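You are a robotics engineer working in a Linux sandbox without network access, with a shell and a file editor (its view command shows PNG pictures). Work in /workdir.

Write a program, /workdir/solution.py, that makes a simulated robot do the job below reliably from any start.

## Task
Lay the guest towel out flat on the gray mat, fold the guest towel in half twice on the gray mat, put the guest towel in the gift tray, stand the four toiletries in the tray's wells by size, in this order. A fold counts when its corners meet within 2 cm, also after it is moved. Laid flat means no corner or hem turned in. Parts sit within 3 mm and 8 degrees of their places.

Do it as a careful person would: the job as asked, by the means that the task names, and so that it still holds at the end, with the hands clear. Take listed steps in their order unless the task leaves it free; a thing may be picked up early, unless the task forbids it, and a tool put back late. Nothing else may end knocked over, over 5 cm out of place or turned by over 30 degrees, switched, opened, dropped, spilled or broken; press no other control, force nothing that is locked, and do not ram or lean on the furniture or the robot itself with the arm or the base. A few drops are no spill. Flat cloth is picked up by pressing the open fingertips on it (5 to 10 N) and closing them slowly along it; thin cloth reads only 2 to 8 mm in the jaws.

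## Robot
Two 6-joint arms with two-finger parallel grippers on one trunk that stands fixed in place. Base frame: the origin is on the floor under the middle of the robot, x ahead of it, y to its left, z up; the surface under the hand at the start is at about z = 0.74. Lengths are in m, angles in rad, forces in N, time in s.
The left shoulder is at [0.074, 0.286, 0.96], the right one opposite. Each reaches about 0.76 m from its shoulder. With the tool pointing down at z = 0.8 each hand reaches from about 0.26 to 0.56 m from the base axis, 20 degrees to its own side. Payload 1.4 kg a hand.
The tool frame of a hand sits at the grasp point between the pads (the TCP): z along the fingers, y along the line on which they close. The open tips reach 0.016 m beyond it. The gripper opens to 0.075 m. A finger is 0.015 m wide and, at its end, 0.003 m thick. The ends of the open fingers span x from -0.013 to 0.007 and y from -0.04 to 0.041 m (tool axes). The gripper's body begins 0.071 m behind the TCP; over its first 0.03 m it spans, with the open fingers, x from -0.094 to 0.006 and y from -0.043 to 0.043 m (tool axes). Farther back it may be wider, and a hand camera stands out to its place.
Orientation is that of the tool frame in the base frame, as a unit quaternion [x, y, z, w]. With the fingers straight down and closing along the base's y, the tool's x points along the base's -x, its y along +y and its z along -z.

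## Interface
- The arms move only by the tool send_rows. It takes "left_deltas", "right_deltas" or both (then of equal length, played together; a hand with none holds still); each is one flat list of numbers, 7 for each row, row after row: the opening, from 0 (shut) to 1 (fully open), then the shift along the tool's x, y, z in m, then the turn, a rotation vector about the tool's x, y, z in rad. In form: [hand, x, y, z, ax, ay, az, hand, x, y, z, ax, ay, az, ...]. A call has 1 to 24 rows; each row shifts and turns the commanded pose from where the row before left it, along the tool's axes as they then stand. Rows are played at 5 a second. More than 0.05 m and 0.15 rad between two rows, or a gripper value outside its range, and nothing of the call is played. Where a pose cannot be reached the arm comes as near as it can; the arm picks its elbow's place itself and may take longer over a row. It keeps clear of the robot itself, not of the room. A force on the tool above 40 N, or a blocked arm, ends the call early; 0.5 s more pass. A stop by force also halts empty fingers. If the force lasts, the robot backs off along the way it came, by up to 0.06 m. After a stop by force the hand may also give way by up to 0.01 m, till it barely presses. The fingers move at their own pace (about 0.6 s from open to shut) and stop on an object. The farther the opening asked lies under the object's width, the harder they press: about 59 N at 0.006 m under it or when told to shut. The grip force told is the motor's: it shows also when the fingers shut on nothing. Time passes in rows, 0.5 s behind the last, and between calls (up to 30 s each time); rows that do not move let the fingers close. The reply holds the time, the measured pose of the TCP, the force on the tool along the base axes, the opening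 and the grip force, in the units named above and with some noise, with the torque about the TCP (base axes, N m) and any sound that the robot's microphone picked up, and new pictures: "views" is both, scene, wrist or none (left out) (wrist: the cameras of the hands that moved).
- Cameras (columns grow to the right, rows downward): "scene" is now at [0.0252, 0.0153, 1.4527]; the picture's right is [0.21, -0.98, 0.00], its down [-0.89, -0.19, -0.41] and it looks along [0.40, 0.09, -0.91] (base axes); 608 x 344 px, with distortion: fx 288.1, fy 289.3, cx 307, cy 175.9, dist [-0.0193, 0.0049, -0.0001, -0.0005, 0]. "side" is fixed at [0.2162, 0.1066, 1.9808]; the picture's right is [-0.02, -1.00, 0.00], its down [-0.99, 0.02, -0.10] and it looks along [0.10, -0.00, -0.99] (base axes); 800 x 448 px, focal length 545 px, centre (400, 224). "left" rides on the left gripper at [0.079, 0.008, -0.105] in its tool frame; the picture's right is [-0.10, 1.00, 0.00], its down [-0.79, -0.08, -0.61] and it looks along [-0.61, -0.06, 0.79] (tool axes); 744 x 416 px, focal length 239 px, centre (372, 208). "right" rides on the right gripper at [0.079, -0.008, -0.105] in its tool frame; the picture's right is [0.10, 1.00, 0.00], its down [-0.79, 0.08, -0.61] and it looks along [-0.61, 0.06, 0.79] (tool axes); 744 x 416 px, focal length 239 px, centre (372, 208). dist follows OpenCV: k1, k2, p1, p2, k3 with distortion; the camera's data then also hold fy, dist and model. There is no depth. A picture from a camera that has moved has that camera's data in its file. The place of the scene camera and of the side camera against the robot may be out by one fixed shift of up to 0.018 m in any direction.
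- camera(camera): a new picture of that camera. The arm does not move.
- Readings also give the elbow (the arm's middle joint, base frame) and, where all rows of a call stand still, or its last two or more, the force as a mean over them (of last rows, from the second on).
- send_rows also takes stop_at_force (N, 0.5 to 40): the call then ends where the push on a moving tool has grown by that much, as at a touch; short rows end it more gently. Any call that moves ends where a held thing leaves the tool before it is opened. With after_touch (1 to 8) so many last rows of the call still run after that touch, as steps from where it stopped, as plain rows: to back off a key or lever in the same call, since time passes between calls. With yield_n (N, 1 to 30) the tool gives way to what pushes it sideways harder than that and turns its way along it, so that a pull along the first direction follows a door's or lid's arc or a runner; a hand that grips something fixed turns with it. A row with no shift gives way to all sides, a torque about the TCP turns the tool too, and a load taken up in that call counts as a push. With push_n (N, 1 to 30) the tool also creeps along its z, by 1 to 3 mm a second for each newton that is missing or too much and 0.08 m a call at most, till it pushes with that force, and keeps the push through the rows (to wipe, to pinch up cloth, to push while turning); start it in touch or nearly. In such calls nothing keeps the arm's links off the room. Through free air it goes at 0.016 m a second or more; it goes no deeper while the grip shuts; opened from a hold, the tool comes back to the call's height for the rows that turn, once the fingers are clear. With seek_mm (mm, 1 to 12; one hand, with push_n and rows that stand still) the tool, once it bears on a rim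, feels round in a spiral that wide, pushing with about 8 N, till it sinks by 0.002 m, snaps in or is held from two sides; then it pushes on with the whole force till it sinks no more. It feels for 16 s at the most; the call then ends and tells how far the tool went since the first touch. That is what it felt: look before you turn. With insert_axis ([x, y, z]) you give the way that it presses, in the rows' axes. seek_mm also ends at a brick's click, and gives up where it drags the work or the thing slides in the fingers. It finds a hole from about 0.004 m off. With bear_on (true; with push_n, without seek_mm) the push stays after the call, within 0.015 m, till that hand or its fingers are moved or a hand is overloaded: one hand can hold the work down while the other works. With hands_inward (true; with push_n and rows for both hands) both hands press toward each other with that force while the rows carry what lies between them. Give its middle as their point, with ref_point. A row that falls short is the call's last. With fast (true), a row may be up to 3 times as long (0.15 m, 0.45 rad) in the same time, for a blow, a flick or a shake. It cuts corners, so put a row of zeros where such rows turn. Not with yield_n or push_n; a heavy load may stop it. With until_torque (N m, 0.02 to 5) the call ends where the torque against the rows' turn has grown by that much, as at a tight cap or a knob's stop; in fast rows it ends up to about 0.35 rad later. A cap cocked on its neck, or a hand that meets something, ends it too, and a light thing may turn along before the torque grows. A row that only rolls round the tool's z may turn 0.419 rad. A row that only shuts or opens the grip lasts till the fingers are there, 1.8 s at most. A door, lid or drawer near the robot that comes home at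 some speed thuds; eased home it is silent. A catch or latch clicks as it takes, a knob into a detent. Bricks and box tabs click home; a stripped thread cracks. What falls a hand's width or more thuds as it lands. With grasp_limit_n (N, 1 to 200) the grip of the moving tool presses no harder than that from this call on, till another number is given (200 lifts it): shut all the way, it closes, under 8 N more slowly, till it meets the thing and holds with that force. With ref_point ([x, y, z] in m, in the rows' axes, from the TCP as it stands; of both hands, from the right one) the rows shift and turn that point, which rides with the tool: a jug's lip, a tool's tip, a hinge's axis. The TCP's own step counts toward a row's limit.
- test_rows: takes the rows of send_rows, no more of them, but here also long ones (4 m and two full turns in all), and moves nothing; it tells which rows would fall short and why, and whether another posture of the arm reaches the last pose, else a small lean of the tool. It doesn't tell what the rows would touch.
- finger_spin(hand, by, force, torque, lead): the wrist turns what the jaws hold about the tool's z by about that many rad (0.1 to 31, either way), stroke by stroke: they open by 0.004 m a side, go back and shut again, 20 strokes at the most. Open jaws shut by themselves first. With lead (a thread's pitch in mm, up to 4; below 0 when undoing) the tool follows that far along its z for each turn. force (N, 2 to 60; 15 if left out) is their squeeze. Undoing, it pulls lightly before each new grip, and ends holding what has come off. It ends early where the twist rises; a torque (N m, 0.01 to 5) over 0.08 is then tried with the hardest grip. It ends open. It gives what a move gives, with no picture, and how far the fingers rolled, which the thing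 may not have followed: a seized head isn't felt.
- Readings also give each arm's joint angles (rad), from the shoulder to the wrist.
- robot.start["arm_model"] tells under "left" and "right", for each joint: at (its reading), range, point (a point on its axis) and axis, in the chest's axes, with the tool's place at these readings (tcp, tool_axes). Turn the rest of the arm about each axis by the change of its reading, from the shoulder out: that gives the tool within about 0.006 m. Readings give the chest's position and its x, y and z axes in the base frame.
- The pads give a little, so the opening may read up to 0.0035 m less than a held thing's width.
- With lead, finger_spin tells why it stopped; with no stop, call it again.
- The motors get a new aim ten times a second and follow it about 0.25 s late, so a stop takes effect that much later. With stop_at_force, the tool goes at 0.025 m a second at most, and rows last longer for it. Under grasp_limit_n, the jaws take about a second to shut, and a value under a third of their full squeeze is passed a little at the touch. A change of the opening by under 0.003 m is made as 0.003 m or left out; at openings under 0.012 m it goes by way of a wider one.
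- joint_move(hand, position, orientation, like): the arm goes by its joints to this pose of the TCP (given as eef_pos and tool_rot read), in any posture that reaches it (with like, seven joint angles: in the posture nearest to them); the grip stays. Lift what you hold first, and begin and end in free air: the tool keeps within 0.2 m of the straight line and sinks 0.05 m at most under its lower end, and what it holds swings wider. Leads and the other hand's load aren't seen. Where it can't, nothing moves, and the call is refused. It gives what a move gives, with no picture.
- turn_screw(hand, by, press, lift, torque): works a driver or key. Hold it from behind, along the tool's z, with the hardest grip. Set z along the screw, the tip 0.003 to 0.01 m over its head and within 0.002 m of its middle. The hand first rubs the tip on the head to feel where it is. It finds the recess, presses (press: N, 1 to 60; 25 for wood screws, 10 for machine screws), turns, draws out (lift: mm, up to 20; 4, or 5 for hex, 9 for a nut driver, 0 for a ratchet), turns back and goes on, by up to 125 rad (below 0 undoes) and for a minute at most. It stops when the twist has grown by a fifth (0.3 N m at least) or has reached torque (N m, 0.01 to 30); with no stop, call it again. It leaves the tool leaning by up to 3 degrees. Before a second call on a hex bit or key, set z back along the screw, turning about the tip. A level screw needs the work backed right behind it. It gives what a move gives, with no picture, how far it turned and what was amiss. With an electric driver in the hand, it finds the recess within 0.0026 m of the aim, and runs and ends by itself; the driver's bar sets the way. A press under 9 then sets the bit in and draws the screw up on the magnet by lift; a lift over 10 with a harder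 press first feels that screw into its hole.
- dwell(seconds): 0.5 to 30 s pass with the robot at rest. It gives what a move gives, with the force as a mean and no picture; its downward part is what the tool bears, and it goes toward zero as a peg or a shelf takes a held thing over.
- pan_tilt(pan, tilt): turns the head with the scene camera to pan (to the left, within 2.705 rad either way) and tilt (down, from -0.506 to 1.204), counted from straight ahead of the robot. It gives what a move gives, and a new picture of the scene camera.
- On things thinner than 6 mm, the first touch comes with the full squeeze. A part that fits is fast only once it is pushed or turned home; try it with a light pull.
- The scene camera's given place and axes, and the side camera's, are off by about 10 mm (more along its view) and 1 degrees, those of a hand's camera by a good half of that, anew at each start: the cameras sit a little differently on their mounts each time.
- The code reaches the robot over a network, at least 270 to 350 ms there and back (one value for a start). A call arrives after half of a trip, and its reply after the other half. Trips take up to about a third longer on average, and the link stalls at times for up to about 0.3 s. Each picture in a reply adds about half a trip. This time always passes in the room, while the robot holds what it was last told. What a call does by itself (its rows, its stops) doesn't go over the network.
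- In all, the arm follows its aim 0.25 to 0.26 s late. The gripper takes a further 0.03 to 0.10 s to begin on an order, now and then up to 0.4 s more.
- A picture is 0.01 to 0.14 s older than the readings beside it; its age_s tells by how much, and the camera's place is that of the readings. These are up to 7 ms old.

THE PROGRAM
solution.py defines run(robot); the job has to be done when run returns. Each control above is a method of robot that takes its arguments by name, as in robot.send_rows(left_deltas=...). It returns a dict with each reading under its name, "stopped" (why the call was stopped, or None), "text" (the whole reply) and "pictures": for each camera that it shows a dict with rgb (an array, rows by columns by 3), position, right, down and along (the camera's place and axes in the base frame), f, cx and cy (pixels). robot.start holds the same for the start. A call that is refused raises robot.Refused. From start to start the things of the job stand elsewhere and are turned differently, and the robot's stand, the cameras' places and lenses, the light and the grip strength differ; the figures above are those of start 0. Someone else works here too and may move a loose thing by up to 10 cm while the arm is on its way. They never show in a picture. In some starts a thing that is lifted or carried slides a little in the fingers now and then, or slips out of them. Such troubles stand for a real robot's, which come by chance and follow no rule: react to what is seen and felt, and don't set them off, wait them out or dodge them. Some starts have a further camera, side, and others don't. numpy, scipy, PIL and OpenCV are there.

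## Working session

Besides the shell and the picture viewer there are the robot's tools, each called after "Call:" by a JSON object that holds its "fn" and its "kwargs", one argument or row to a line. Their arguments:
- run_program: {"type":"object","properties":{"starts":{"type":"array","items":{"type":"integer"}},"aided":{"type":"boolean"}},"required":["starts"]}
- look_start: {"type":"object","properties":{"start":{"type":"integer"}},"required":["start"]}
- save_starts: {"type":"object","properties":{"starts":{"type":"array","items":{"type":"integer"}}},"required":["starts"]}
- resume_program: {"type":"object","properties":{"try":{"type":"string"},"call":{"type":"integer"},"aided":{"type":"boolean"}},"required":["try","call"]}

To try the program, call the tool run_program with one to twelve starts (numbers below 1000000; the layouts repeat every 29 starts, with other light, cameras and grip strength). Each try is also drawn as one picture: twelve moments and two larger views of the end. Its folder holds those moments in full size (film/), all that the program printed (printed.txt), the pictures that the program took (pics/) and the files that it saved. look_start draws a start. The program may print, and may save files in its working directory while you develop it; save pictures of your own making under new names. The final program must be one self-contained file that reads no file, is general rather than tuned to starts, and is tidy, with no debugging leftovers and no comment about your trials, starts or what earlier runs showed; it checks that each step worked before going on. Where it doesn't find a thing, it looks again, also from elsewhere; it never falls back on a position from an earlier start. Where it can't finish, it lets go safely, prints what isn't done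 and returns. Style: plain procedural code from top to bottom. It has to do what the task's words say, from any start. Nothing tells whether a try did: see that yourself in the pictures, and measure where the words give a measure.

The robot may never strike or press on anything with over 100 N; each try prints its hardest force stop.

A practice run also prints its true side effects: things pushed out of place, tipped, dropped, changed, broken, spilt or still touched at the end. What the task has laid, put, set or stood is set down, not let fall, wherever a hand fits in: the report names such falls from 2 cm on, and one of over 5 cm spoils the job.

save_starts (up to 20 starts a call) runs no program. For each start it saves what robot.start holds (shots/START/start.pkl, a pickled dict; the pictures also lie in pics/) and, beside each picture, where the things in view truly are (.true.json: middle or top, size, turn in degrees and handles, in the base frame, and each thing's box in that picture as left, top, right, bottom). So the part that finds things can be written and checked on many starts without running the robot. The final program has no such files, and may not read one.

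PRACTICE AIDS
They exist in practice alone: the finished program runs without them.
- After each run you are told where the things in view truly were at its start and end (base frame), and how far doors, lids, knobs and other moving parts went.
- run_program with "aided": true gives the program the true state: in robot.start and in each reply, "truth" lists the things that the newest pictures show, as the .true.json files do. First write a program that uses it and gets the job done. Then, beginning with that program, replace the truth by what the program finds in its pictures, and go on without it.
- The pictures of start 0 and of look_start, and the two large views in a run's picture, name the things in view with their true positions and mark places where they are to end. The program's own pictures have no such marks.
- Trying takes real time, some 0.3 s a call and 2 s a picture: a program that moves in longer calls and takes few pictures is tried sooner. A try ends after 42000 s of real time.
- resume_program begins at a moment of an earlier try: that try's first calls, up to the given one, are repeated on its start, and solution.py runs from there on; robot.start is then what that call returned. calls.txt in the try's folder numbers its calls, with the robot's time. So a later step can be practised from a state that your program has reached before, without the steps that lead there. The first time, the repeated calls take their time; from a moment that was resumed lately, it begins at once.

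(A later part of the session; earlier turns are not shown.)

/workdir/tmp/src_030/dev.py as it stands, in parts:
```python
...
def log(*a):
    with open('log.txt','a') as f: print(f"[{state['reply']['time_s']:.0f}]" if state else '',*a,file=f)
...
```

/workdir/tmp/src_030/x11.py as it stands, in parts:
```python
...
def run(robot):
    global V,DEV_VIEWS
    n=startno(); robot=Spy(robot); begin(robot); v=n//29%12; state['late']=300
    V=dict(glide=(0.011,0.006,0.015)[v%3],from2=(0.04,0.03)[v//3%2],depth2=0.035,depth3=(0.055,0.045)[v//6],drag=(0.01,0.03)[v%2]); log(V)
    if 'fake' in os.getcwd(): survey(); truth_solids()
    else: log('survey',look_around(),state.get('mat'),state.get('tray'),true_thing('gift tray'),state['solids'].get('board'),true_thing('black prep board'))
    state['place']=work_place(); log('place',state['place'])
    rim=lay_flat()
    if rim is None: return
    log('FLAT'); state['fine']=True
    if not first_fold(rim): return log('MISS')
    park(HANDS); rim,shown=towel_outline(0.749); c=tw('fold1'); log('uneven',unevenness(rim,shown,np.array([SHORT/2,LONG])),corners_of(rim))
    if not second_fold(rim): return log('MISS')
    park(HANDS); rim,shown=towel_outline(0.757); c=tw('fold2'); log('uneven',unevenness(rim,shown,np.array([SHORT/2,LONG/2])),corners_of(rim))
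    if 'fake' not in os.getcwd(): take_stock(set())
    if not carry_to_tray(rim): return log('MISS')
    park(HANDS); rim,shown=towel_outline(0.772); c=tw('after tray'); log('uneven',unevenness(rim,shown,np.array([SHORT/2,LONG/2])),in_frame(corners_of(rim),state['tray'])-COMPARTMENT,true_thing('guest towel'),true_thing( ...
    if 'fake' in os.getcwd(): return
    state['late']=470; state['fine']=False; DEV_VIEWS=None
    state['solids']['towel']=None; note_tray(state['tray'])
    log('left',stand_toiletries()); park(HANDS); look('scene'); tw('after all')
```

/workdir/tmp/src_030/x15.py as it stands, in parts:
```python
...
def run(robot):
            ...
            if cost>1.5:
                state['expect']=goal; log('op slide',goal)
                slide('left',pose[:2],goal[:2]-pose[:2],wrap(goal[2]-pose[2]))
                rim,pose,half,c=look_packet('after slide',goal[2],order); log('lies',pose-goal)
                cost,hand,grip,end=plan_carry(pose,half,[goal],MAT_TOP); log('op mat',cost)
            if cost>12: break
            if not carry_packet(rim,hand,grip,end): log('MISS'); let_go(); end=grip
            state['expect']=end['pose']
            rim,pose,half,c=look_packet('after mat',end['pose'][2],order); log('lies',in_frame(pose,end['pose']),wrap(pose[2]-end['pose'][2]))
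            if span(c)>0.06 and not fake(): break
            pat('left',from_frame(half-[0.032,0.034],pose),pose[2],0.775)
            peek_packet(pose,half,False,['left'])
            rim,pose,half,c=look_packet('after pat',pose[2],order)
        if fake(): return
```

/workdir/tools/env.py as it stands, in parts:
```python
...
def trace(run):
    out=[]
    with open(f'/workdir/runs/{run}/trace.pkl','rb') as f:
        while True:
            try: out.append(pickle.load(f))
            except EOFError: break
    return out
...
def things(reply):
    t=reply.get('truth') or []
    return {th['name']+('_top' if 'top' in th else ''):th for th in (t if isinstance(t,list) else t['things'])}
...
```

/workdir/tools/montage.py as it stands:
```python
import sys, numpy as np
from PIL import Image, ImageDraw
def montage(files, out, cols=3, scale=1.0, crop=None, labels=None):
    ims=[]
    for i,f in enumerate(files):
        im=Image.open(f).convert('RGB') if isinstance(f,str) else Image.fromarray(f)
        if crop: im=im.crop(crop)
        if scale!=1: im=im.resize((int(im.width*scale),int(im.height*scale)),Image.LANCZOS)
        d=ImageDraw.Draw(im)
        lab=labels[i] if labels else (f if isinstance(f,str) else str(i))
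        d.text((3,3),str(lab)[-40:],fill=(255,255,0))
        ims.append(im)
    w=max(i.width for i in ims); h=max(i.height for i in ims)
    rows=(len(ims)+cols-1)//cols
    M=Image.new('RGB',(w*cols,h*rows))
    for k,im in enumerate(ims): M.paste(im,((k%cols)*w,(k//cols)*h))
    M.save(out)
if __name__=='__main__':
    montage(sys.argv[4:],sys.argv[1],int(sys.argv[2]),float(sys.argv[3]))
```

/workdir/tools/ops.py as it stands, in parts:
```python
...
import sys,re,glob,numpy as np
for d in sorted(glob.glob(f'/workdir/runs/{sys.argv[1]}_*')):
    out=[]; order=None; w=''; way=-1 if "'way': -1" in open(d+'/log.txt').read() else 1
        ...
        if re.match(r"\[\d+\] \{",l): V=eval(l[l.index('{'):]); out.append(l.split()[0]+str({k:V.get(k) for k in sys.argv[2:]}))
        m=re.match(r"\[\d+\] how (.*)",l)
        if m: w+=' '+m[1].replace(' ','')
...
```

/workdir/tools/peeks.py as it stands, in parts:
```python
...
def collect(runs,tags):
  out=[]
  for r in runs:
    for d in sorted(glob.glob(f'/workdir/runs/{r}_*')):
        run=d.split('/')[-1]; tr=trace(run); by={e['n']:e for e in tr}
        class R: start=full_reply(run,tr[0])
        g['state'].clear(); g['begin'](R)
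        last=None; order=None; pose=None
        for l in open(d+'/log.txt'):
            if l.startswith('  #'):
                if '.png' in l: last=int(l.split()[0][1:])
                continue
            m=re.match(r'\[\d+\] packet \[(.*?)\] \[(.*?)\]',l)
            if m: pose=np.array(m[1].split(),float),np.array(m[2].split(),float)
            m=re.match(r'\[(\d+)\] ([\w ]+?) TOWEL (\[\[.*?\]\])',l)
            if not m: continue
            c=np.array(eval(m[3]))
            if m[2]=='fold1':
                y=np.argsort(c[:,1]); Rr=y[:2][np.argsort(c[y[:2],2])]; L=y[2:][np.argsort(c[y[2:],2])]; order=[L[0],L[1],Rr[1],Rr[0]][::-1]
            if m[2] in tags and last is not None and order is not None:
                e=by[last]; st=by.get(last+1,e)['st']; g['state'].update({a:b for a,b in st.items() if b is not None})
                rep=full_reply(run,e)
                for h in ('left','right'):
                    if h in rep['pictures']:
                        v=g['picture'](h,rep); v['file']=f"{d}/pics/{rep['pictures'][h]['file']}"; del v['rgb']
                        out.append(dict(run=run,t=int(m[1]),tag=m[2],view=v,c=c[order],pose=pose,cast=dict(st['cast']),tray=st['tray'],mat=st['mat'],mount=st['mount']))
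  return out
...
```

View /workdir/tmp/m.png

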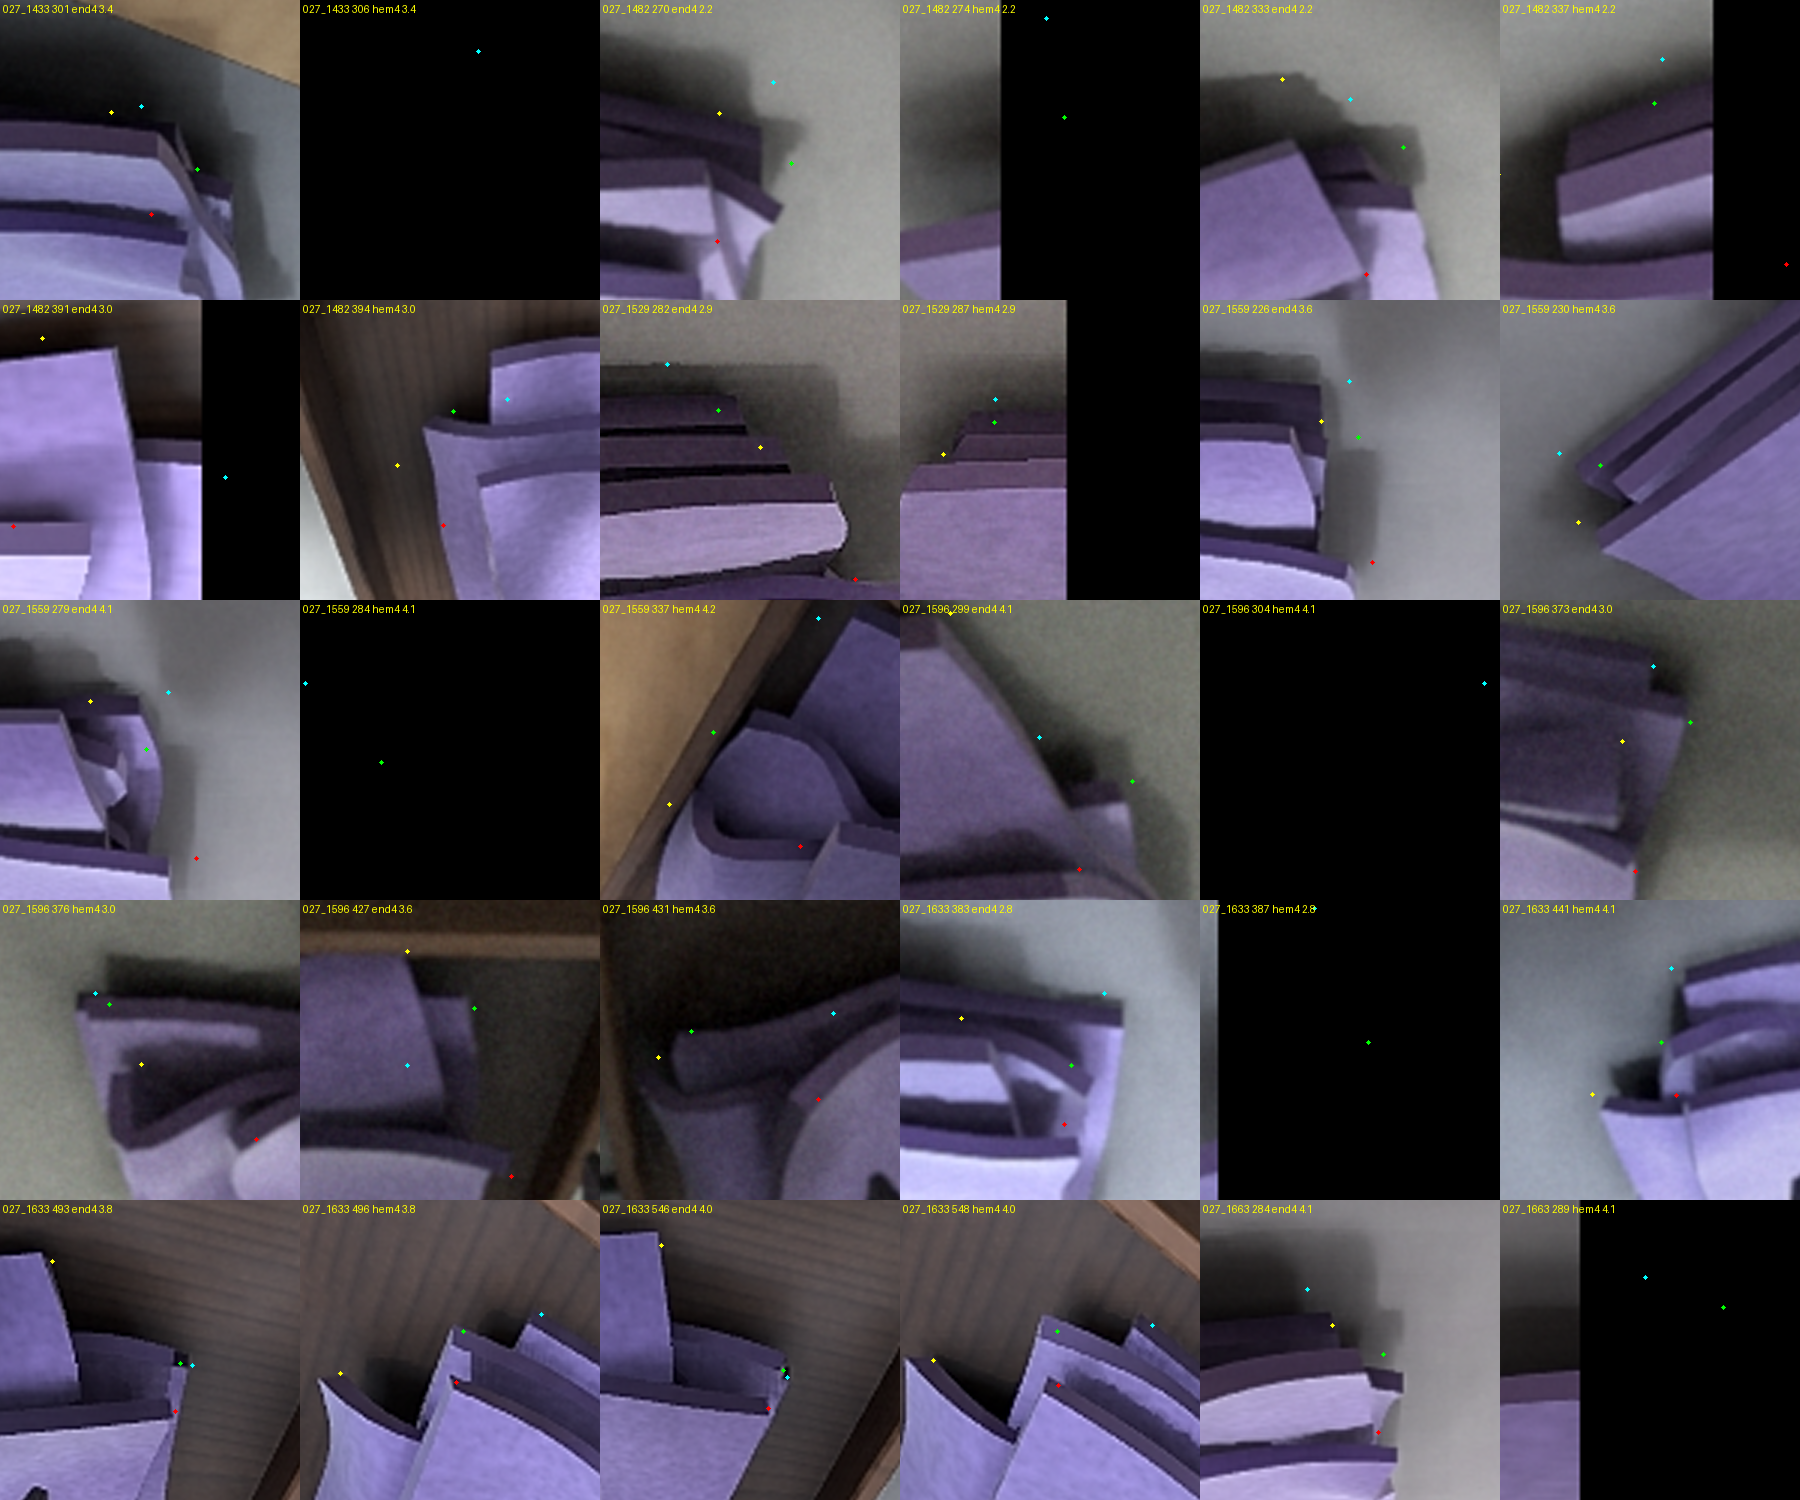

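```bash
cd /workdir; cat > tools/cc.py <<'E'
# cc.py RUN : clamp carries stage by stage; corners (L1..L4) along/across/z relative to the grip's spot (cm)
import sys,re,glob,numpy as np
for d in sorted(glob.glob(f'/workdir/runs/{sys.argv[1]}_*')):
    order=None; last=None; how=''
    L=[l for l in open(d+'/log.txt') if not l.startswith('  #')]
    for i,l in enumerate(L):
        m=re.match(r"\[\d+\] how (.*)",l)
        if m: how=m[1].replace(' ',''); ask=eval(m[1])[0]
        m=re.match(r'\[(\d+)\] ([\w ]+?) TOWEL (\[\[.*?\]\])',l)
        k=re.match(r'\[\d+\] carry (\w+) (\S+) \[(.*?)\] \[(.*?)\] \[(.*?)\]',l)
        if k: side=int(k[2]); t0,t1=np.array(k[3].split(),float),np.array(k[4].split(),float); before=last; print(d[-9:],l.split()[0],how,k[1],side,t0[1],t1[1])
        k=re.match(r'\[\d+\] closed \w+ \[(.*?)\] ([\d.]+)',l)
        if k: w=float(k[2])*1000
        if not m: continue
        c=np.array(eval(m[3]))*100
        if m[2]=='fold1':
            y=np.argsort(c[:,1]); R=y[:2][np.argsort(c[y[:2],2])]; Lf=y[2:][np.argsort(c[y[2:],2])]; order=[Lf[0],Lf[1],R[1],R[0]][::-1]
        if order is None: continue
        c=c[order]; last=c
        def show(tag,c,yaw,o):
            out=-np.array([np.cos(yaw+side*np.pi/2),np.sin(yaw+side*np.pi/2)]); q=(c[:,:2]-o[:2])@np.array([out,[-out[1],out[0]]]).T
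            print('    %-8s al %s  ac %s  z %s'%(tag,*(' '.join('%+.1f'%x for x in v) for v in (q[:,0],q[:,1],c[:,2]-74.13))))
        if m[2]=='nipped' and how: show('before',before,t0[0],before[0]); show('w%.1f'%w,c,t0[0],before[0]); st=[]
        if m[2] in('over4','opened','landed') and how: st.append((m[2],c))
        if m[2] in('after mat','after tray') and how:
            for tag,cc in st[1:]: show(tag,cc,t1[0],c[0])
            show('after',c,t1[0],c[0]); st=[]
E
python3 tools/cc.py 029 | head -100
```

```text
start2088 [277] (0.0,0.027,0.05,'slip') left 1 0.0 0.0
    before   al +0.0 +0.4 +1.2 -1.2  ac +0.0 -0.2 -0.9 -1.4  z +0.2 +0.7 +1.3 +2.1
    w16.3    al -3.1 -3.0 -2.4 -3.0  ac -0.5 -0.6 -1.0 -1.8  z +0.3 +0.7 +1.5 +2.8
    opened   al -3.0 -2.5 -1.4 -2.8  ac -0.2 -0.0 -1.0 -1.5  z +1.8 +2.1 +3.2 +5.0
    after    al +0.0 +1.0 +1.5 -0.8  ac +0.0 -0.4 -1.7 -1.7  z +0.2 +0.4 +1.4 +2.7
start2088 [337] (0.6,0.005,0.062,'pin') left 1 0.0 0.0
    before   al +0.0 +0.8 +0.8 -1.2  ac +0.0 -0.6 -2.0 -1.4  z +0.2 +0.4 +1.2 +2.1
    w16.7    al -4.2 -4.1 -3.5 -3.9  ac -0.1 -1.0 -2.1 -1.4  z +0.5 +1.1 +1.9 +2.5
    opened   al -0.3 +13.7 +13.7 +11.6  ac -0.0 -3.6 -4.4 -4.9  z +0.8 +0.2 +1.4 +2.1
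    after    al +0.0 +14.8 +14.8 +12.6  ac +0.0 -3.5 -4.3 -4.6  z +0.8 +0.2 +1.3 +1.6
start2119 [248] (0.6,0.005,0.062,'pin') left 1 0.1 0.0
    before   al +0.0 -0.0 +0.7 -0.3  ac +0.0 -0.2 -0.4 +0.2  z +0.2 +1.2 +2.2 +2.3
    w12.4    al -4.6 -3.7 -2.7 -2.7  ac -0.6 -0.7 +0.1 +0.1  z +0.7 +1.9 +3.3 +4.1
    opened   al +0.0 +0.6 +2.0 +0.9  ac +0.0 -0.1 +0.3 +1.0  z +0.2 +0.9 +2.3 +2.1
    after    al +0.0 +0.6 +2.2 +0.9  ac +0.0 -0.1 +0.2 +1.0  z +0.2 +0.8 +1.5 +2.1
start2119 [310] (0.0,0.045,0.05,'slip') left 1 0.0 0.0
    before   al +0.0 +0.7 +2.1 +0.7  ac +0.0 +0.2 +0.9 +1.3  z +0.2 +0.8 +1.5 +2.0
    w12.0    al -0.9 -0.9 +0.8 +0.2  ac -0.8 -0.5 -1.0 +0.4  z +0.5 +1.5 +4.0 +3.7
    opened   al +0.0 +7.6 +9.3 +8.2  ac +0.0 -4.6 -4.5 -2.9  z +0.2 +1.8 +4.1 +4.0
    after    al +0.0 +9.0 +10.7 +9.4  ac +0.0 -4.7 -3.2 -2.7  z +0.2 +0.2 +0.3 +1.1
start2149 [252] (0.0,0.045,0.05,'slip') left 1 0.0 0.0
    before   al +0.0 -0.4 +0.7 -2.3  ac +0.0 +0.4 +0.0 +0.1  z +0.2 +0.7 +1.4 +3.4
    w15.2    al -2.7 -2.9 -1.8 -3.0  ac -0.5 +0.3 +0.4 -0.4  z +0.6 +1.4 +3.1 +3.4
    opened   al -0.8 -0.5 +0.6 -1.1  ac -0.8 +0.9 +0.4 +0.6  z +0.7 +2.5 +4.2 +4.1
    after    al +0.0 +0.2 +1.6 -0.2  ac +0.0 +0.7 +0.1 +0.8  z +0.2 +0.5 +1.3 +2.5
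start2149 [306] (0.0,0.027,0.05,'pin') left 1 0.0 0.0
    before   al +0.0 +0.3 +1.5 -0.3  ac +0.0 +0.8 +0.1 +0.8  z +0.2 +0.5 +1.2 +2.3
    w17.6    al -3.0 -2.7 -2.3 -2.6  ac +0.1 +0.8 +0.2 +1.2  z +0.3 +0.6 +1.4 +2.9
    opened   al -1.6 -2.6 -1.7 -4.4  ac -0.4 +1.2 +0.9 +1.4  z +1.0 +2.3 +2.5 +3.9
    after    al +0.0 -1.2 -0.0 -2.1  ac +0.0 +1.4 +0.9 +1.3  z +1.9 +2.2 +2.3 +4.2
start2149 [362] (0.6,0.005,0.062,'slip') left 1 0.0 0.0
    before   al +0.0 -0.3 +0.5 -1.0  ac +0.0 +1.9 +0.6 +2.0  z +1.8 +2.0 +2.2 +3.9
    w16.8    al -2.2 -1.7 -1.6 -1.9  ac -0.4 +1.5 -0.2 +1.6  z +1.3 +1.6 +2.0 +2.7
    opened   al -0.4 +0.2 +0.9 -0.5  ac -0.2 +1.7 +0.3 +2.2  z +2.5 +3.1 +3.7 +4.6
    after    al +0.0 +0.5 +1.3 +0.0  ac +0.0 +1.7 +0.3 +2.0  z +2.1 +2.6 +2.9 +4.2
start2149 [418] (0.3,0.015,0.062,'slip') left 1 0.0 0.0
    before   al +0.0 +0.1 +1.0 -0.4  ac +0.0 +1.8 +0.5 +2.0  z +1.9 +2.2 +2.6 +3.9
    w15.2    al -1.9 -1.7 -1.1 -2.6  ac +0.4 +2.0 +0.6 +3.0  z +2.2 +3.0 +3.2 +3.7
    opened   al -0.6 +0.1 +0.7 -0.9  ac +0.2 +1.5 +0.5 +2.4  z +3.0 +4.0 +4.4 +5.4
    after    al +0.0 +0.7 +1.5 -0.0  ac +0.0 +1.5 +0.4 +2.2  z +2.7 +3.5 +3.9 +5.0
start2149 [478] (0.0,0.027,0.05,'slip') left 1 0.0 0.0
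    before   al +0.0 +0.2 +1.2 -0.8  ac +0.0 +1.8 +1.1 +2.2  z +1.9 +2.5 +2.8 +3.9
    w16.8    al -1.0 -1.7 -1.2 -2.7  ac +0.1 +2.0 +1.5 +2.8  z +1.8 +2.2 +2.5 +2.8
    opened   al -0.0 +11.3 +12.7 +11.0  ac +0.1 -2.3 -3.0 -2.0  z +1.0 +3.8 +4.4 +5.0
    after    al +0.0 +12.8 +13.7 +12.3  ac +0.0 -2.1 -3.2 -2.4  z +1.0 +2.1 +2.1 +3.5
start2241 [259] (0.3,0.015,0.062,'slip') left 1 0.0 0.0
    before   al +0.0 +0.0 +1.2 -0.5  ac +0.0 +0.3 +0.9 +0.9  z +0.2 +0.7 +1.6 +2.6
    w13.6    al -4.6 -4.1 -1.6 -2.6  ac -0.6 -0.6 +0.6 +0.7  z +0.8 +1.3 +4.6 +4.3
    opened   al -1.4 -0.4 +1.9 +1.0  ac -0.5 -0.5 +0.5 +1.0  z +2.0 +3.0 +5.2 +5.1
    after    al +0.0 +1.3 +3.4 +2.3  ac +0.0 +0.3 +0.8 +1.3  z +0.2 +0.2 +0.3 +1.3
start2241 [319] (0.0,0.027,0.05,'slip') left 1 0.0 0.0
    before   al +0.0 +1.2 +3.1 +1.7  ac +0.0 +0.6 +1.7 +1.9  z +0.2 +0.2 +0.4 +1.2
    w12.8    al -1.1 -0.3 +0.8 +0.0  ac -0.2 +0.4 +0.8 +2.4  z +0.1 +1.8 +3.2 +3.2
    opened   al +0.0 +1.3 +2.8 +1.6  ac -0.1 -4.1 -4.1 -2.2  z +0.2 +2.6 +4.1 +4.6
    after    al +0.0 +2.5 +4.1 +3.0  ac +0.0 -3.9 -2.7 -2.0  z +0.2 +0.2 +0.4 +1.2
start2241 [379] (0.6,0.005,0.062,'pin') left 1 0.0 0.0
    before   al +0.0 -0.1 +1.9 +1.3  ac +0.0 -4.6 -4.6 -3.4  z +0.2 +0.2 +0.4 +1.0
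    w14.6    al -0.4 -2.2 -1.4 -1.3  ac -0.6 -5.1 -4.7 -3.5  z +0.5 +0.2 +1.3 +1.5
    opened   al -1.3 +1.2 -0.5 -0.1  ac -0.4 -6.1 -12.3 -10.0  z +0.2 +0.3 +0.9 +4.2
    after    al +0.0 +2.6 +3.8 +3.2  ac +0.0 -5.6 -11.8 -9.9  z +0.2 +0.2 +0.5 +1.6
start2302 [251] (0.6,0.005,0.062,'pin') left 1 0.25 0.0
    before   al +0.0 -0.2 +1.0 -2.0  ac +0.0 -0.2 -0.4 +1.6  z +0.2 +0.8 +2.0 +2.1
    w13.1    al -3.7 -3.2 -2.6 -3.0  ac -0.6 -0.8 -0.7 +1.0  z +0.5 +1.2 +2.3 +3.1
    opened   al -0.6 -0.1 +0.6 -1.6  ac -0.3 +0.5 -0.1 +3.1  z +0.3 +1.5 +2.3 +2.4
    after    al +0.0 +0.3 +1.2 -1.3  ac +0.0 +0.8 +0.6 +3.7  z +0.2 +0.9 +1.3 +2.2
start2302 [311] (0.0,0.045,0.05,'slip') left 1 0.0 0.0
    before   al +0.0 -0.0 +0.9 -2.6  ac +0.0 +0.8 +0.9 +2.8  z +0.2 +0.7 +0.9 +2.0
    w14.2    al -3.8 -2.1 -0.9 -3.3  ac -0.3 +0.8 +0.4 +2.6  z +0.5 +2.8 +4.1 +2.8
    opened   al -3.5 -1.7 -0.5 -3.6  ac -1.5 -0.4 -0.9 +1.4  z +1.2 +3.7 +4.3 +4.6
    after    al +0.0 -0.0 +0.9 -2.1  ac +0.0 -0.3 -0.8 +1.3  z +0.2 +0.8 +1.3 +2.2
start2302 [370] (0.0,0.027,0.05,'pin') left 1 0.0 0.0
    before   al +0.0 +0.0 +1.0 -2.3  ac +0.0 -0.3 -0.6 +1.1  z +0.2 +0.8 +1.3 +2.1
    w16.0    al -3.6 -3.1 -2.6 -3.5  ac -0.1 -0.6 -0.5 +1.3  z +0.3 +1.1 +1.7 +2.2
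    opened   al -0.2 +0.1 +1.3 -1.7  ac -0.0 -0.6 -1.7 +0.4  z +0.2 +1.2 +2.3 +2.5
    after    al +0.0 +0.3 +1.3 -1.2  ac +0.0 -0.7 -1.8 +0.4  z +0.2 +0.8 +1.2 +2.3
start2302 [431] (0.6,0.005,0.062,'slip') left 1 0.0 0.0
    before   al +0.0 -0.1 +0.3 -0.8  ac +0.0 -0.7 -2.2 +0.9  z +0.2 +0.7 +1.2 +2.2
    w14.8    al -4.1 -3.6 -3.3 -3.1  ac -0.1 -0.8 -2.0 +1.3  z +0.5 +1.1 +0.9 +3.5
    opened   al -3.5 -3.1 -1.2 -3.3  ac -0.9 -1.6 -2.8 +0.7  z +1.6 +2.1 +2.9 +5.6
    after    al +0.0 +0.3 +0.3 -1.0  ac +0.0 -1.6 -3.1 +0.7  z +0.2 +0.4 +0.7 +2.1
start2302 [493] (0.3,0.015,0.062,'slip') left 1 0.0 0.0
    before   al +0.0 +0.6 +0.9 -1.1  ac +0.0 -1.6 -3.1 +0.4  z +0.2 +0.4 +0.8 +1.9
    w13.5    al -4.2 -3.3 -1.2 -2.9  ac -1.0 -2.6 -2.7 -0.0  z +0.7 +1.1 +3.4 +3.3
    opened   al -3.9 -1.8 -1.3 -3.6  ac -0.9 -2.3 -3.4 -0.4  z +2.0 +2.2 +2.9 +5.9
    after    al +0.0 -0.2 -0.1 -1.1  ac +0.0 -2.8 -4.1 -0.3  z +0.2 +0.2 +0.8 +2.1
start2365 [270] (0.0,0.027,0.05,'pin') left 1 0.0 0.0
    before   al +0.0 +0.0 +1.1 -1.1  ac +0.0 +0.3 -0.3 -0.2  z +0.2 +0.8 +1.0 +2.8
    w18.6    al -3.4 -2.7 -2.4 -3.3  ac -0.3 -0.0 -0.1 -0.5  z +0.2 +1.0 +1.3 +2.8
    opened   al -1.2 -0.6 -0.5 -3.0  ac -3.6 -4.3 -5.5 -5.3  z +2.2 +4.2 +4.5 +5.5
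    after    al +0.0 +2.1 +3.4 +1.0  ac +0.0 -1.4 -4.9 -4.6  z +0.2 +1.0 +2.1 +3.4
```

```bash
cd /workdir; python3 tools/fl.py 030_start2440 0 530 tmp/m.png; python3 tools/fl.py 030_start2546 0 490 tmp/m2.png
```

```text
14 open0.31 lw5.0 anchor 
52 open0.61 pair BC -0.26 0.3; lw5.8 rw5.0 lack0.2 lack0.9 lack2.4 spread 
106 open0.78 pair BC -0.68 0.3; lw5.4 rw7.9 lack-0.0 lack0.7 lack1.6 spread 
158 open0.74 pair BC 0.3 0.25; lw4.3 rw6.8 lack0.2 lack0.7 lack1.9 spread 
210 open0.81 pair BC -0.69 10.43; pair B- 2.7 0.69; pair -A 4.12 0.6; lw5.4 anchor 
256 open0.5 lw3.6 anchor 
297 open0.6 pair BA -0.4 0.87; lw3.2 nodrift anew MISS 
332 open0.59 pair DB 1.22 107.93; pair -B 1.59 108.13; pair A- 1.75 14.34; pair -D 4.1 131.62; lw2.5 anchor 
372 open0.42 lw5.0 anchor 
414 open0.48 pair B- -0.24 0.35; lw2.5 rw3.2 lack0.1 lack0.2 lack-0.2 lack-0.2 lack-0.2 lack-0.2 lack0.5 spread 
471 open0.61 pair AD 0.6 39.25; pair AC 0.71 39.25; pair BC 0.98 0.05; lw3.2 rw6.8 lack-0.2 lack0.3 lack1.5 spread 
525 open0.98 FLAT 

14 open0.31 lw5.4 anchor 
54 open0.62 pair BC -0.63 0.15; lw4.8 rw2.7 lack0.3 lack0.9 lack1.9 spread 
121 open0.85 pair BC -0.7 10.99; pair -A 0.59 13.55; pair C- 1.56 0.2; lw2.4 anchor 
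162 open0.59 pair C- 0.94 0.3; lw5.4 rw6.8 lack0.5 lack0.5 lack0.6 lack0.5 lack0.7 lack1.0 spread 
220 open0.65 pair CB -0.11 0.1; lw5.4 rw3.7 lack0.1 lack0.7 lack1.6 spread 
273 open0.75 pair B- -0.7 0.3; lw3.4 rw5.1 lack0.0 lack1.0 lack2.2 spread 
327 open0.8 pair -- 0.54 0.05; lw6.8 rw4.4 lack-0.3 lack-0.1 lack0.4 lack1.7 spread 
378 open0.83 pair DA 0.0 0.97; lw3.1 rw4.1 lack-0.6 lack0.0 lack0.0 lack1.1 spread 
432 open0.86 pair AD 0.42 0.15; lw3.1 rw3.4 lack-0.2 lack0.2 lack1.3 spread 
483 open1.0 FLAT 
```

View /workdir/tmp/m.png

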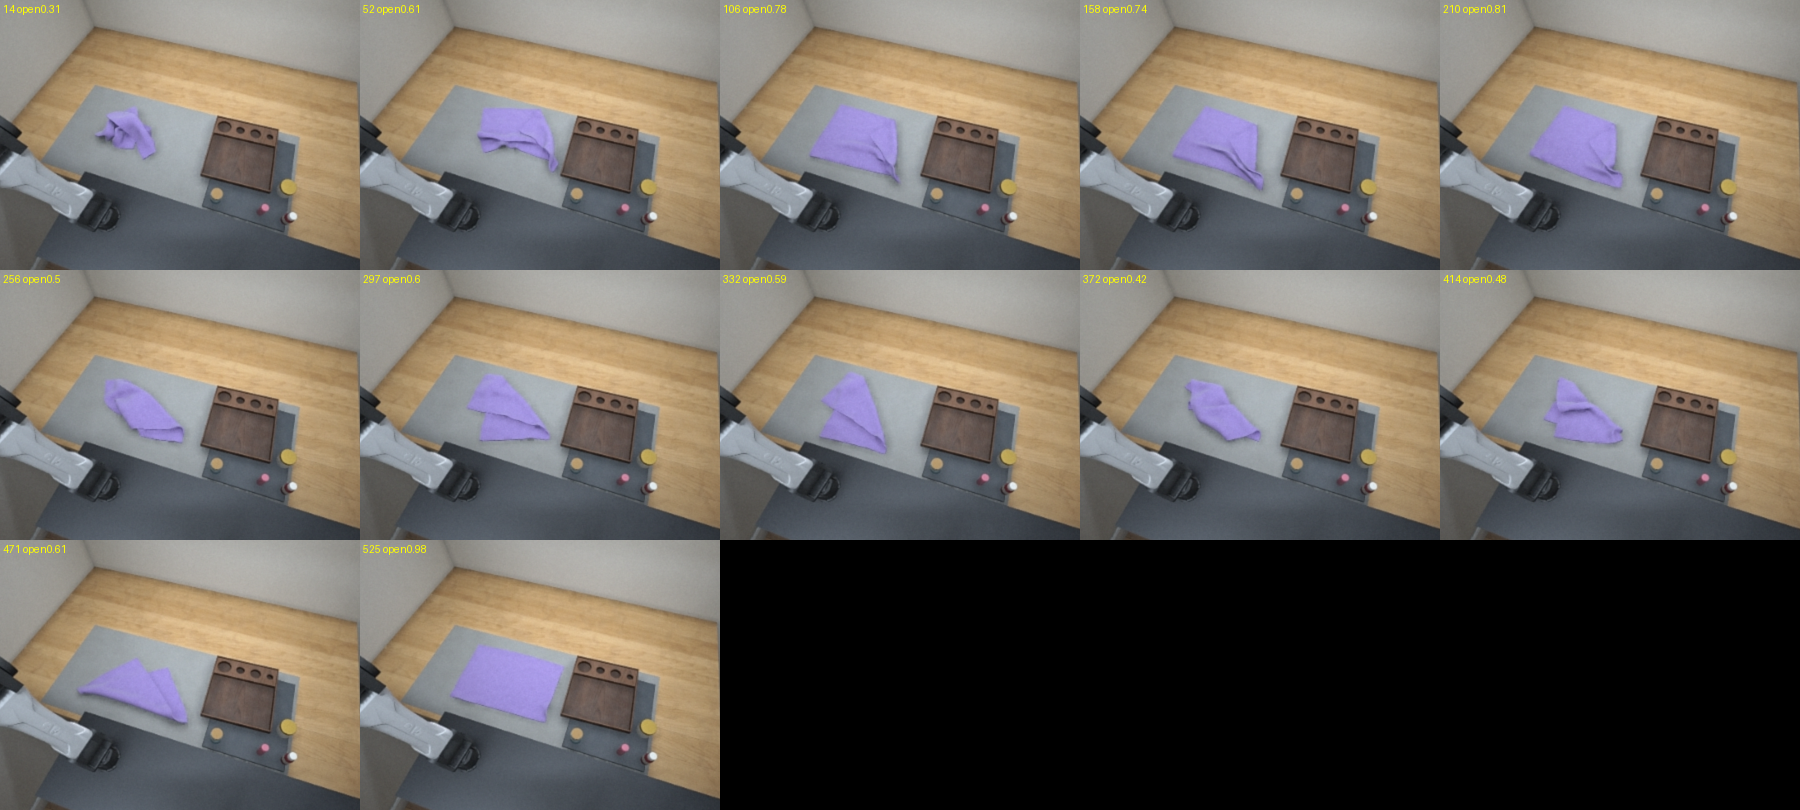

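View /workdir/tmp/m2.png

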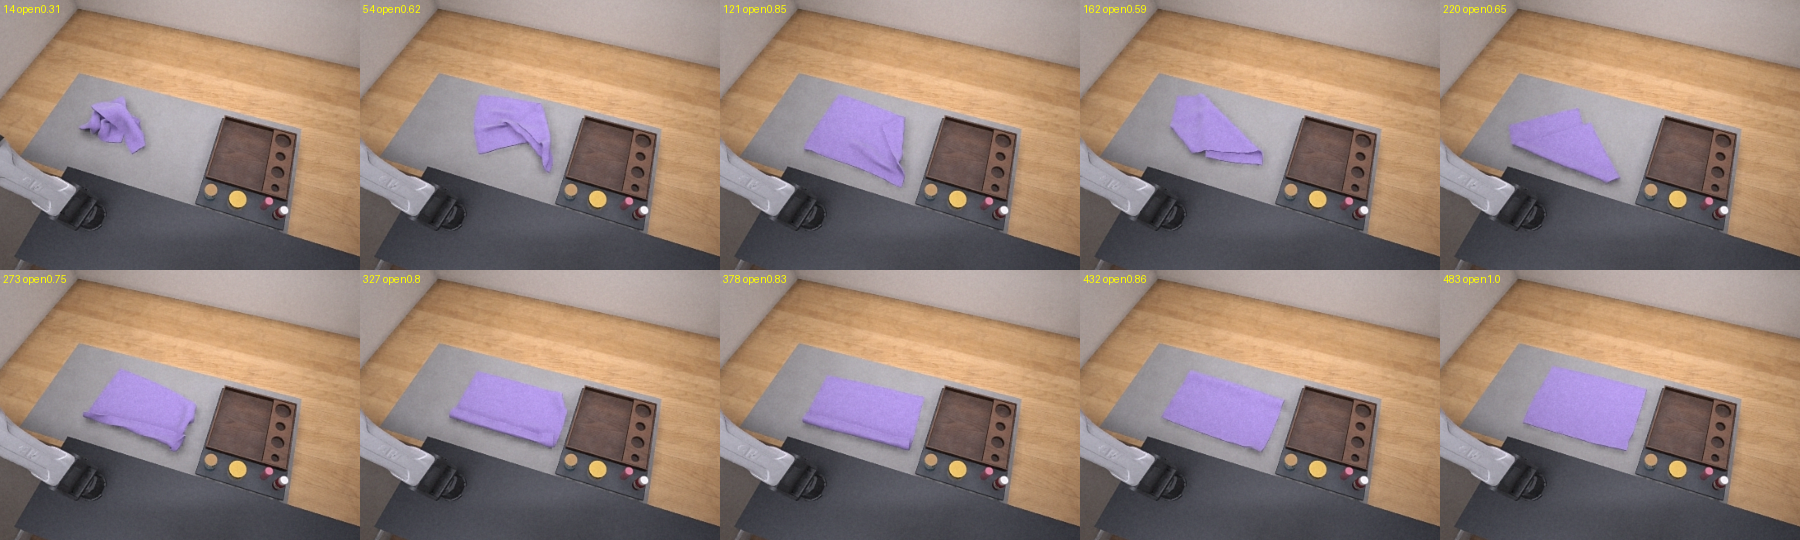

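```bash
cd /workdir; python3 tools/fl.py 030_start2719 380 1100 tmp/m.png; python3 tools/fl.py 030_start2750 400 1100 tmp/m2.png
```

```text
387 open0.37 lw6.2 anchor 
426 open0.45 pair D- -0.27 0.2; lw4.3 rw4.7 lack0.5 lack0.3 lack0.5 lack0.8 spread 
478 open0.57 pair D- 2.39 0.0; lw7.8 anchor 
518 open0.38 lw7.0 anchor 
557 open0.36 lw2.0 lw2.7 anchor 
618 open0.43 pair BA -0.28 0.15; lw5.1 nodrift anew MISS 
650 open0.42 lw5.5 anchor 
690 open0.43 pair B- -0.05 0.15; lw6.2 rw2.7 lack-0.1 lack0.1 lack0.1 lack0.3 lack0.9 spread 
745 open0.75 pair AD -0.2 15.16; pair -B -0.15 0.92; lw8.6 rw5.5 lack0.2 lack-0.2 lack-0.2 lack0.0 lack0.2 lack0.6 lack1.5 spread 
804 open0.69 pair AD -0.7 16.21; pair -B 0.24 0.05; lw5.9 rw3.9 lack-0.5 lack-0.0 lack-0.4 lack-0.2 lack0.5 lack0.9 spread 
859 open0.73 pair AD -0.12 10.8; pair -B 0.02 1.24; lw6.6 rw5.5 lack-0.3 lack-0.2 lack-0.3 lack-0.1 lack0.5 lack0.6 lack1.3 spread 
917 open0.71 lw5.9 anchor 
958 open0.4 lw6.2 anchor 
999 open0.36 lw6.6 anchor 
1039 open0.45 

408 open0.38 lw4.0 anchor 
451 open0.49 pair C- 1.21 0.55; lw4.0 rw4.4 lack0.1 lack0.2 lack0.4 lack0.4 lack0.9 spread 
509 open0.57 pair -D -0.48 0.5; lw2.8 rw4.0 lack0.0 lack0.3 lack0.1 lack0.4 lack1.2 spread 
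564 open0.55 pair AC 0.0 22.34; pair C- 1.97 162.62; pair -- 2.27 0.4; pair -- 2.59 0.5; lw4.0 anchor 
608 open0.53 pair D- 1.56 1.19; pair BD 3.05 0.83; lw4.2 anchor 
650 open0.41 lw2.8 anchor 
690 open0.45 pair C- 0.79 0.75; lw2.8 rw0.0 rw0.0 rw0.0 anew rw4.2 lack1.3 lack2.3 spread 
813 open0.87 pair -C 1.14 13.79; pair A- 1.54 114.53; pair C- 1.74 19.42; pair -A 2.43 83.79; lw5.6 anchor 
859 open0.65 pair C- 0.92 0.55; lw5.0 nodrift anew MISS 
894 open0.75 pair -A 1.99 150.98; pair C- 2.01 14.57; lw4.4 anchor 
937 open0.36 lw5.4 anchor 
979 open0.42 pair D- 1.37 0.55; lw8.0 rw2.8 lack-0.0 lack0.7 lack0.8 spread 
1032 open0.52 
```

View /workdir/tmp/m.png

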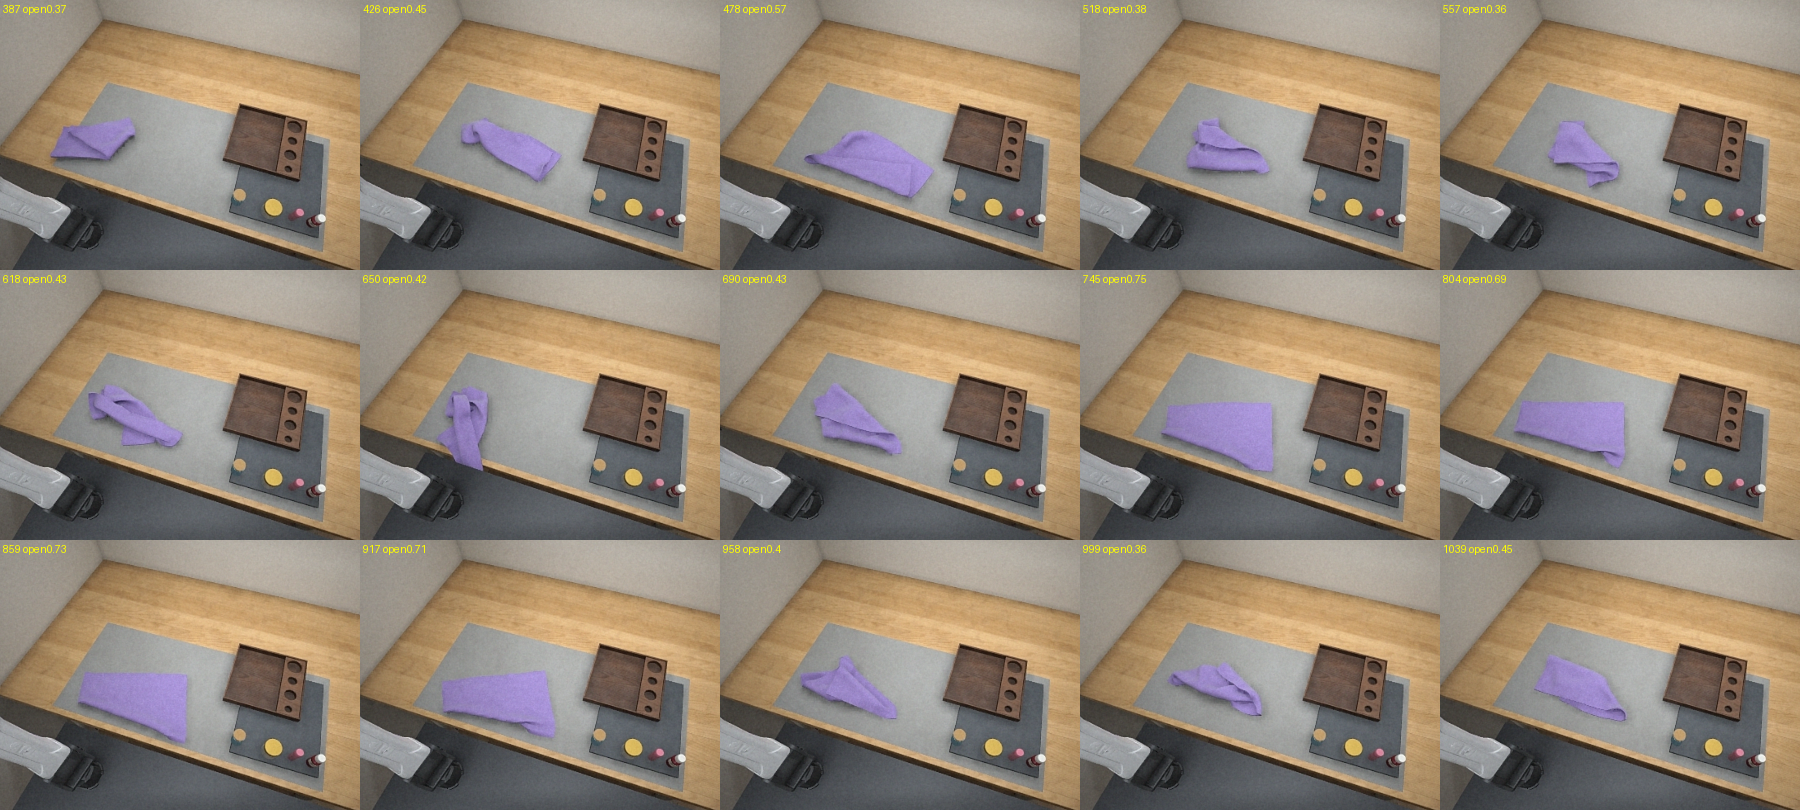

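View /workdir/tmp/m2.png

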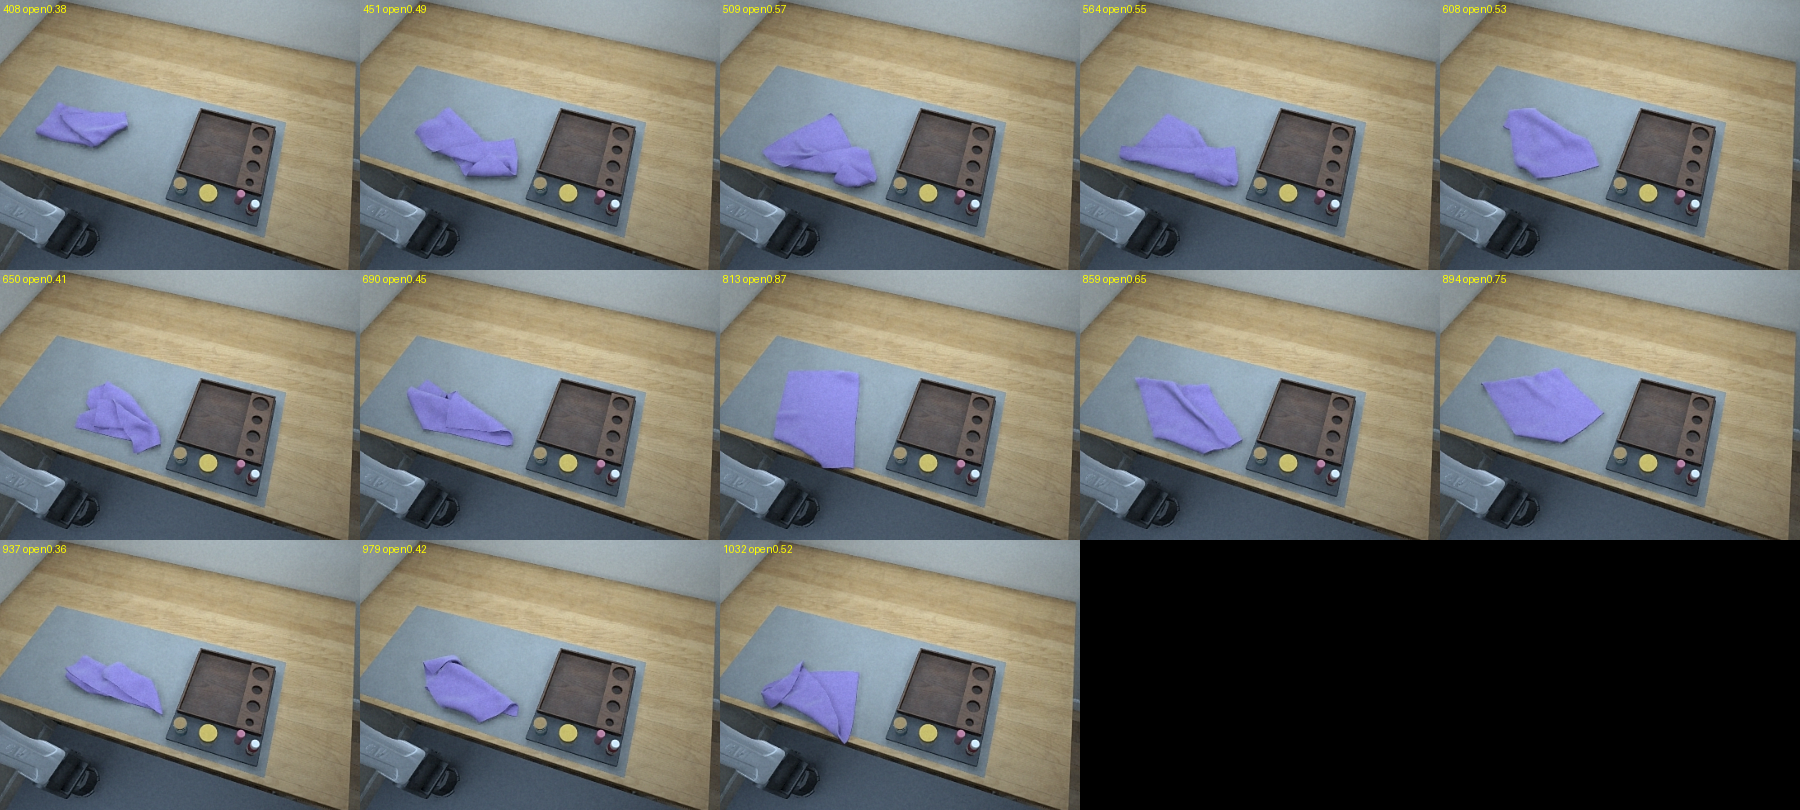

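```bash
cd /workdir; cat > tools/inc.py <<'E'
# inc.py RUN : when did the tray / board / toiletries move, and which calls were stopped
import sys,glob,numpy as np
sys.path.insert(0,'/workdir/tools')
from env import *
for d in sorted(glob.glob(f'/workdir/runs/{sys.argv[1]}*')):
    run=d.split('/')[-1]; last={}; out=[]
    for e in trace(run):
        r=e['reply']
        if r.get('stopped') and ('force' in r['stopped'] or 'block' in r['stopped']): out.append(f"#{e['n']} t{r['time_s']:.0f} STOP {r['stopped'][:50]}")
        for n,t in things(r).items():
            if 'centre' in t and n in('gift tray','black prep board','hand cream pot','bath salts tube','rose oil vial','balm stick'):
                c=np.array(t['centre'])
                if n in last and np.linalg.norm(c-last[n][0])>0.004: out.append(f"#{last[n][1]}-{e['n']} t{r.get('time_s')} {n} {np.round(100*(c-last[n][0]),1)}")
                last[n]=c,e['n']
    print(run,*out[:int(sys.argv[2]) if len(sys.argv)>2 else 8],sep='\n   ')
E
python3 tools/inc.py 030
```

```text
030_start2440
   #89 t223 STOP stopped in row 6 (left hand): the force on the too
030_start2471
   #41 t91 STOP stopped in row 2 (left hand): the force on the too
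   #216-217 t548.6 gift tray [0.  0.7 0. ]
   #218-219 t556.1 gift tray [ 0.6 25.7  1.3]
   #224 t567 STOP stopped in row 3 (left hand): the force on the too
   #228 t577 STOP stopped in row 3 (left hand): the force on the too
   #232 t587 STOP stopped in row 3 (left hand): the force on the too
   #232-233 t589.9 gift tray [ 0.   0.  -0.4]
   #236 t596 STOP stopped in row 3 (left hand): the force on the too
030_start2514
030_start2546
   #56 t134 STOP stopped in row 7 (left hand): the force on the too
030_start2578
   #197-198 t510.9 bath salts tube [0.5 0.2 0. ]
   #199-200 t518.5 bath salts tube [-0.3  3.7 -2.1]
   #203-204 t533.6 bath salts tube [-0.1 -0.4 -0.1]
   #220-221 t574.7 bath salts tube [-0.7  0.   0.1]
   #221-222 t576.3 bath salts tube [-1.1  0.1  0. ]
   #222-223 t578.8 bath salts tube [-1.5 -0.1  0. ]
030_start2608
030_start2611
   #140-141 t354.6 gift tray [1.7 2.4 0.1]
   #151-152 t384.0 gift tray [ 0.4  0.1 -0.2]
   #155-156 t398.4 gift tray [ 0.2 -0.7  0. ]
   #170-171 t439.3 gift tray [ 0.3 -0.7  0. ]
   #245-246 t639.9 gift tray [-0.1 -0.8  0. ]
030_start2651
030_start2681
   #277-278 t723.4 gift tray [-0.4 -2.1  0. ]
030_start2719
   #247 t632 STOP stopped in row 3 (left hand): the force on the too
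030_start2750
030_start2764
```

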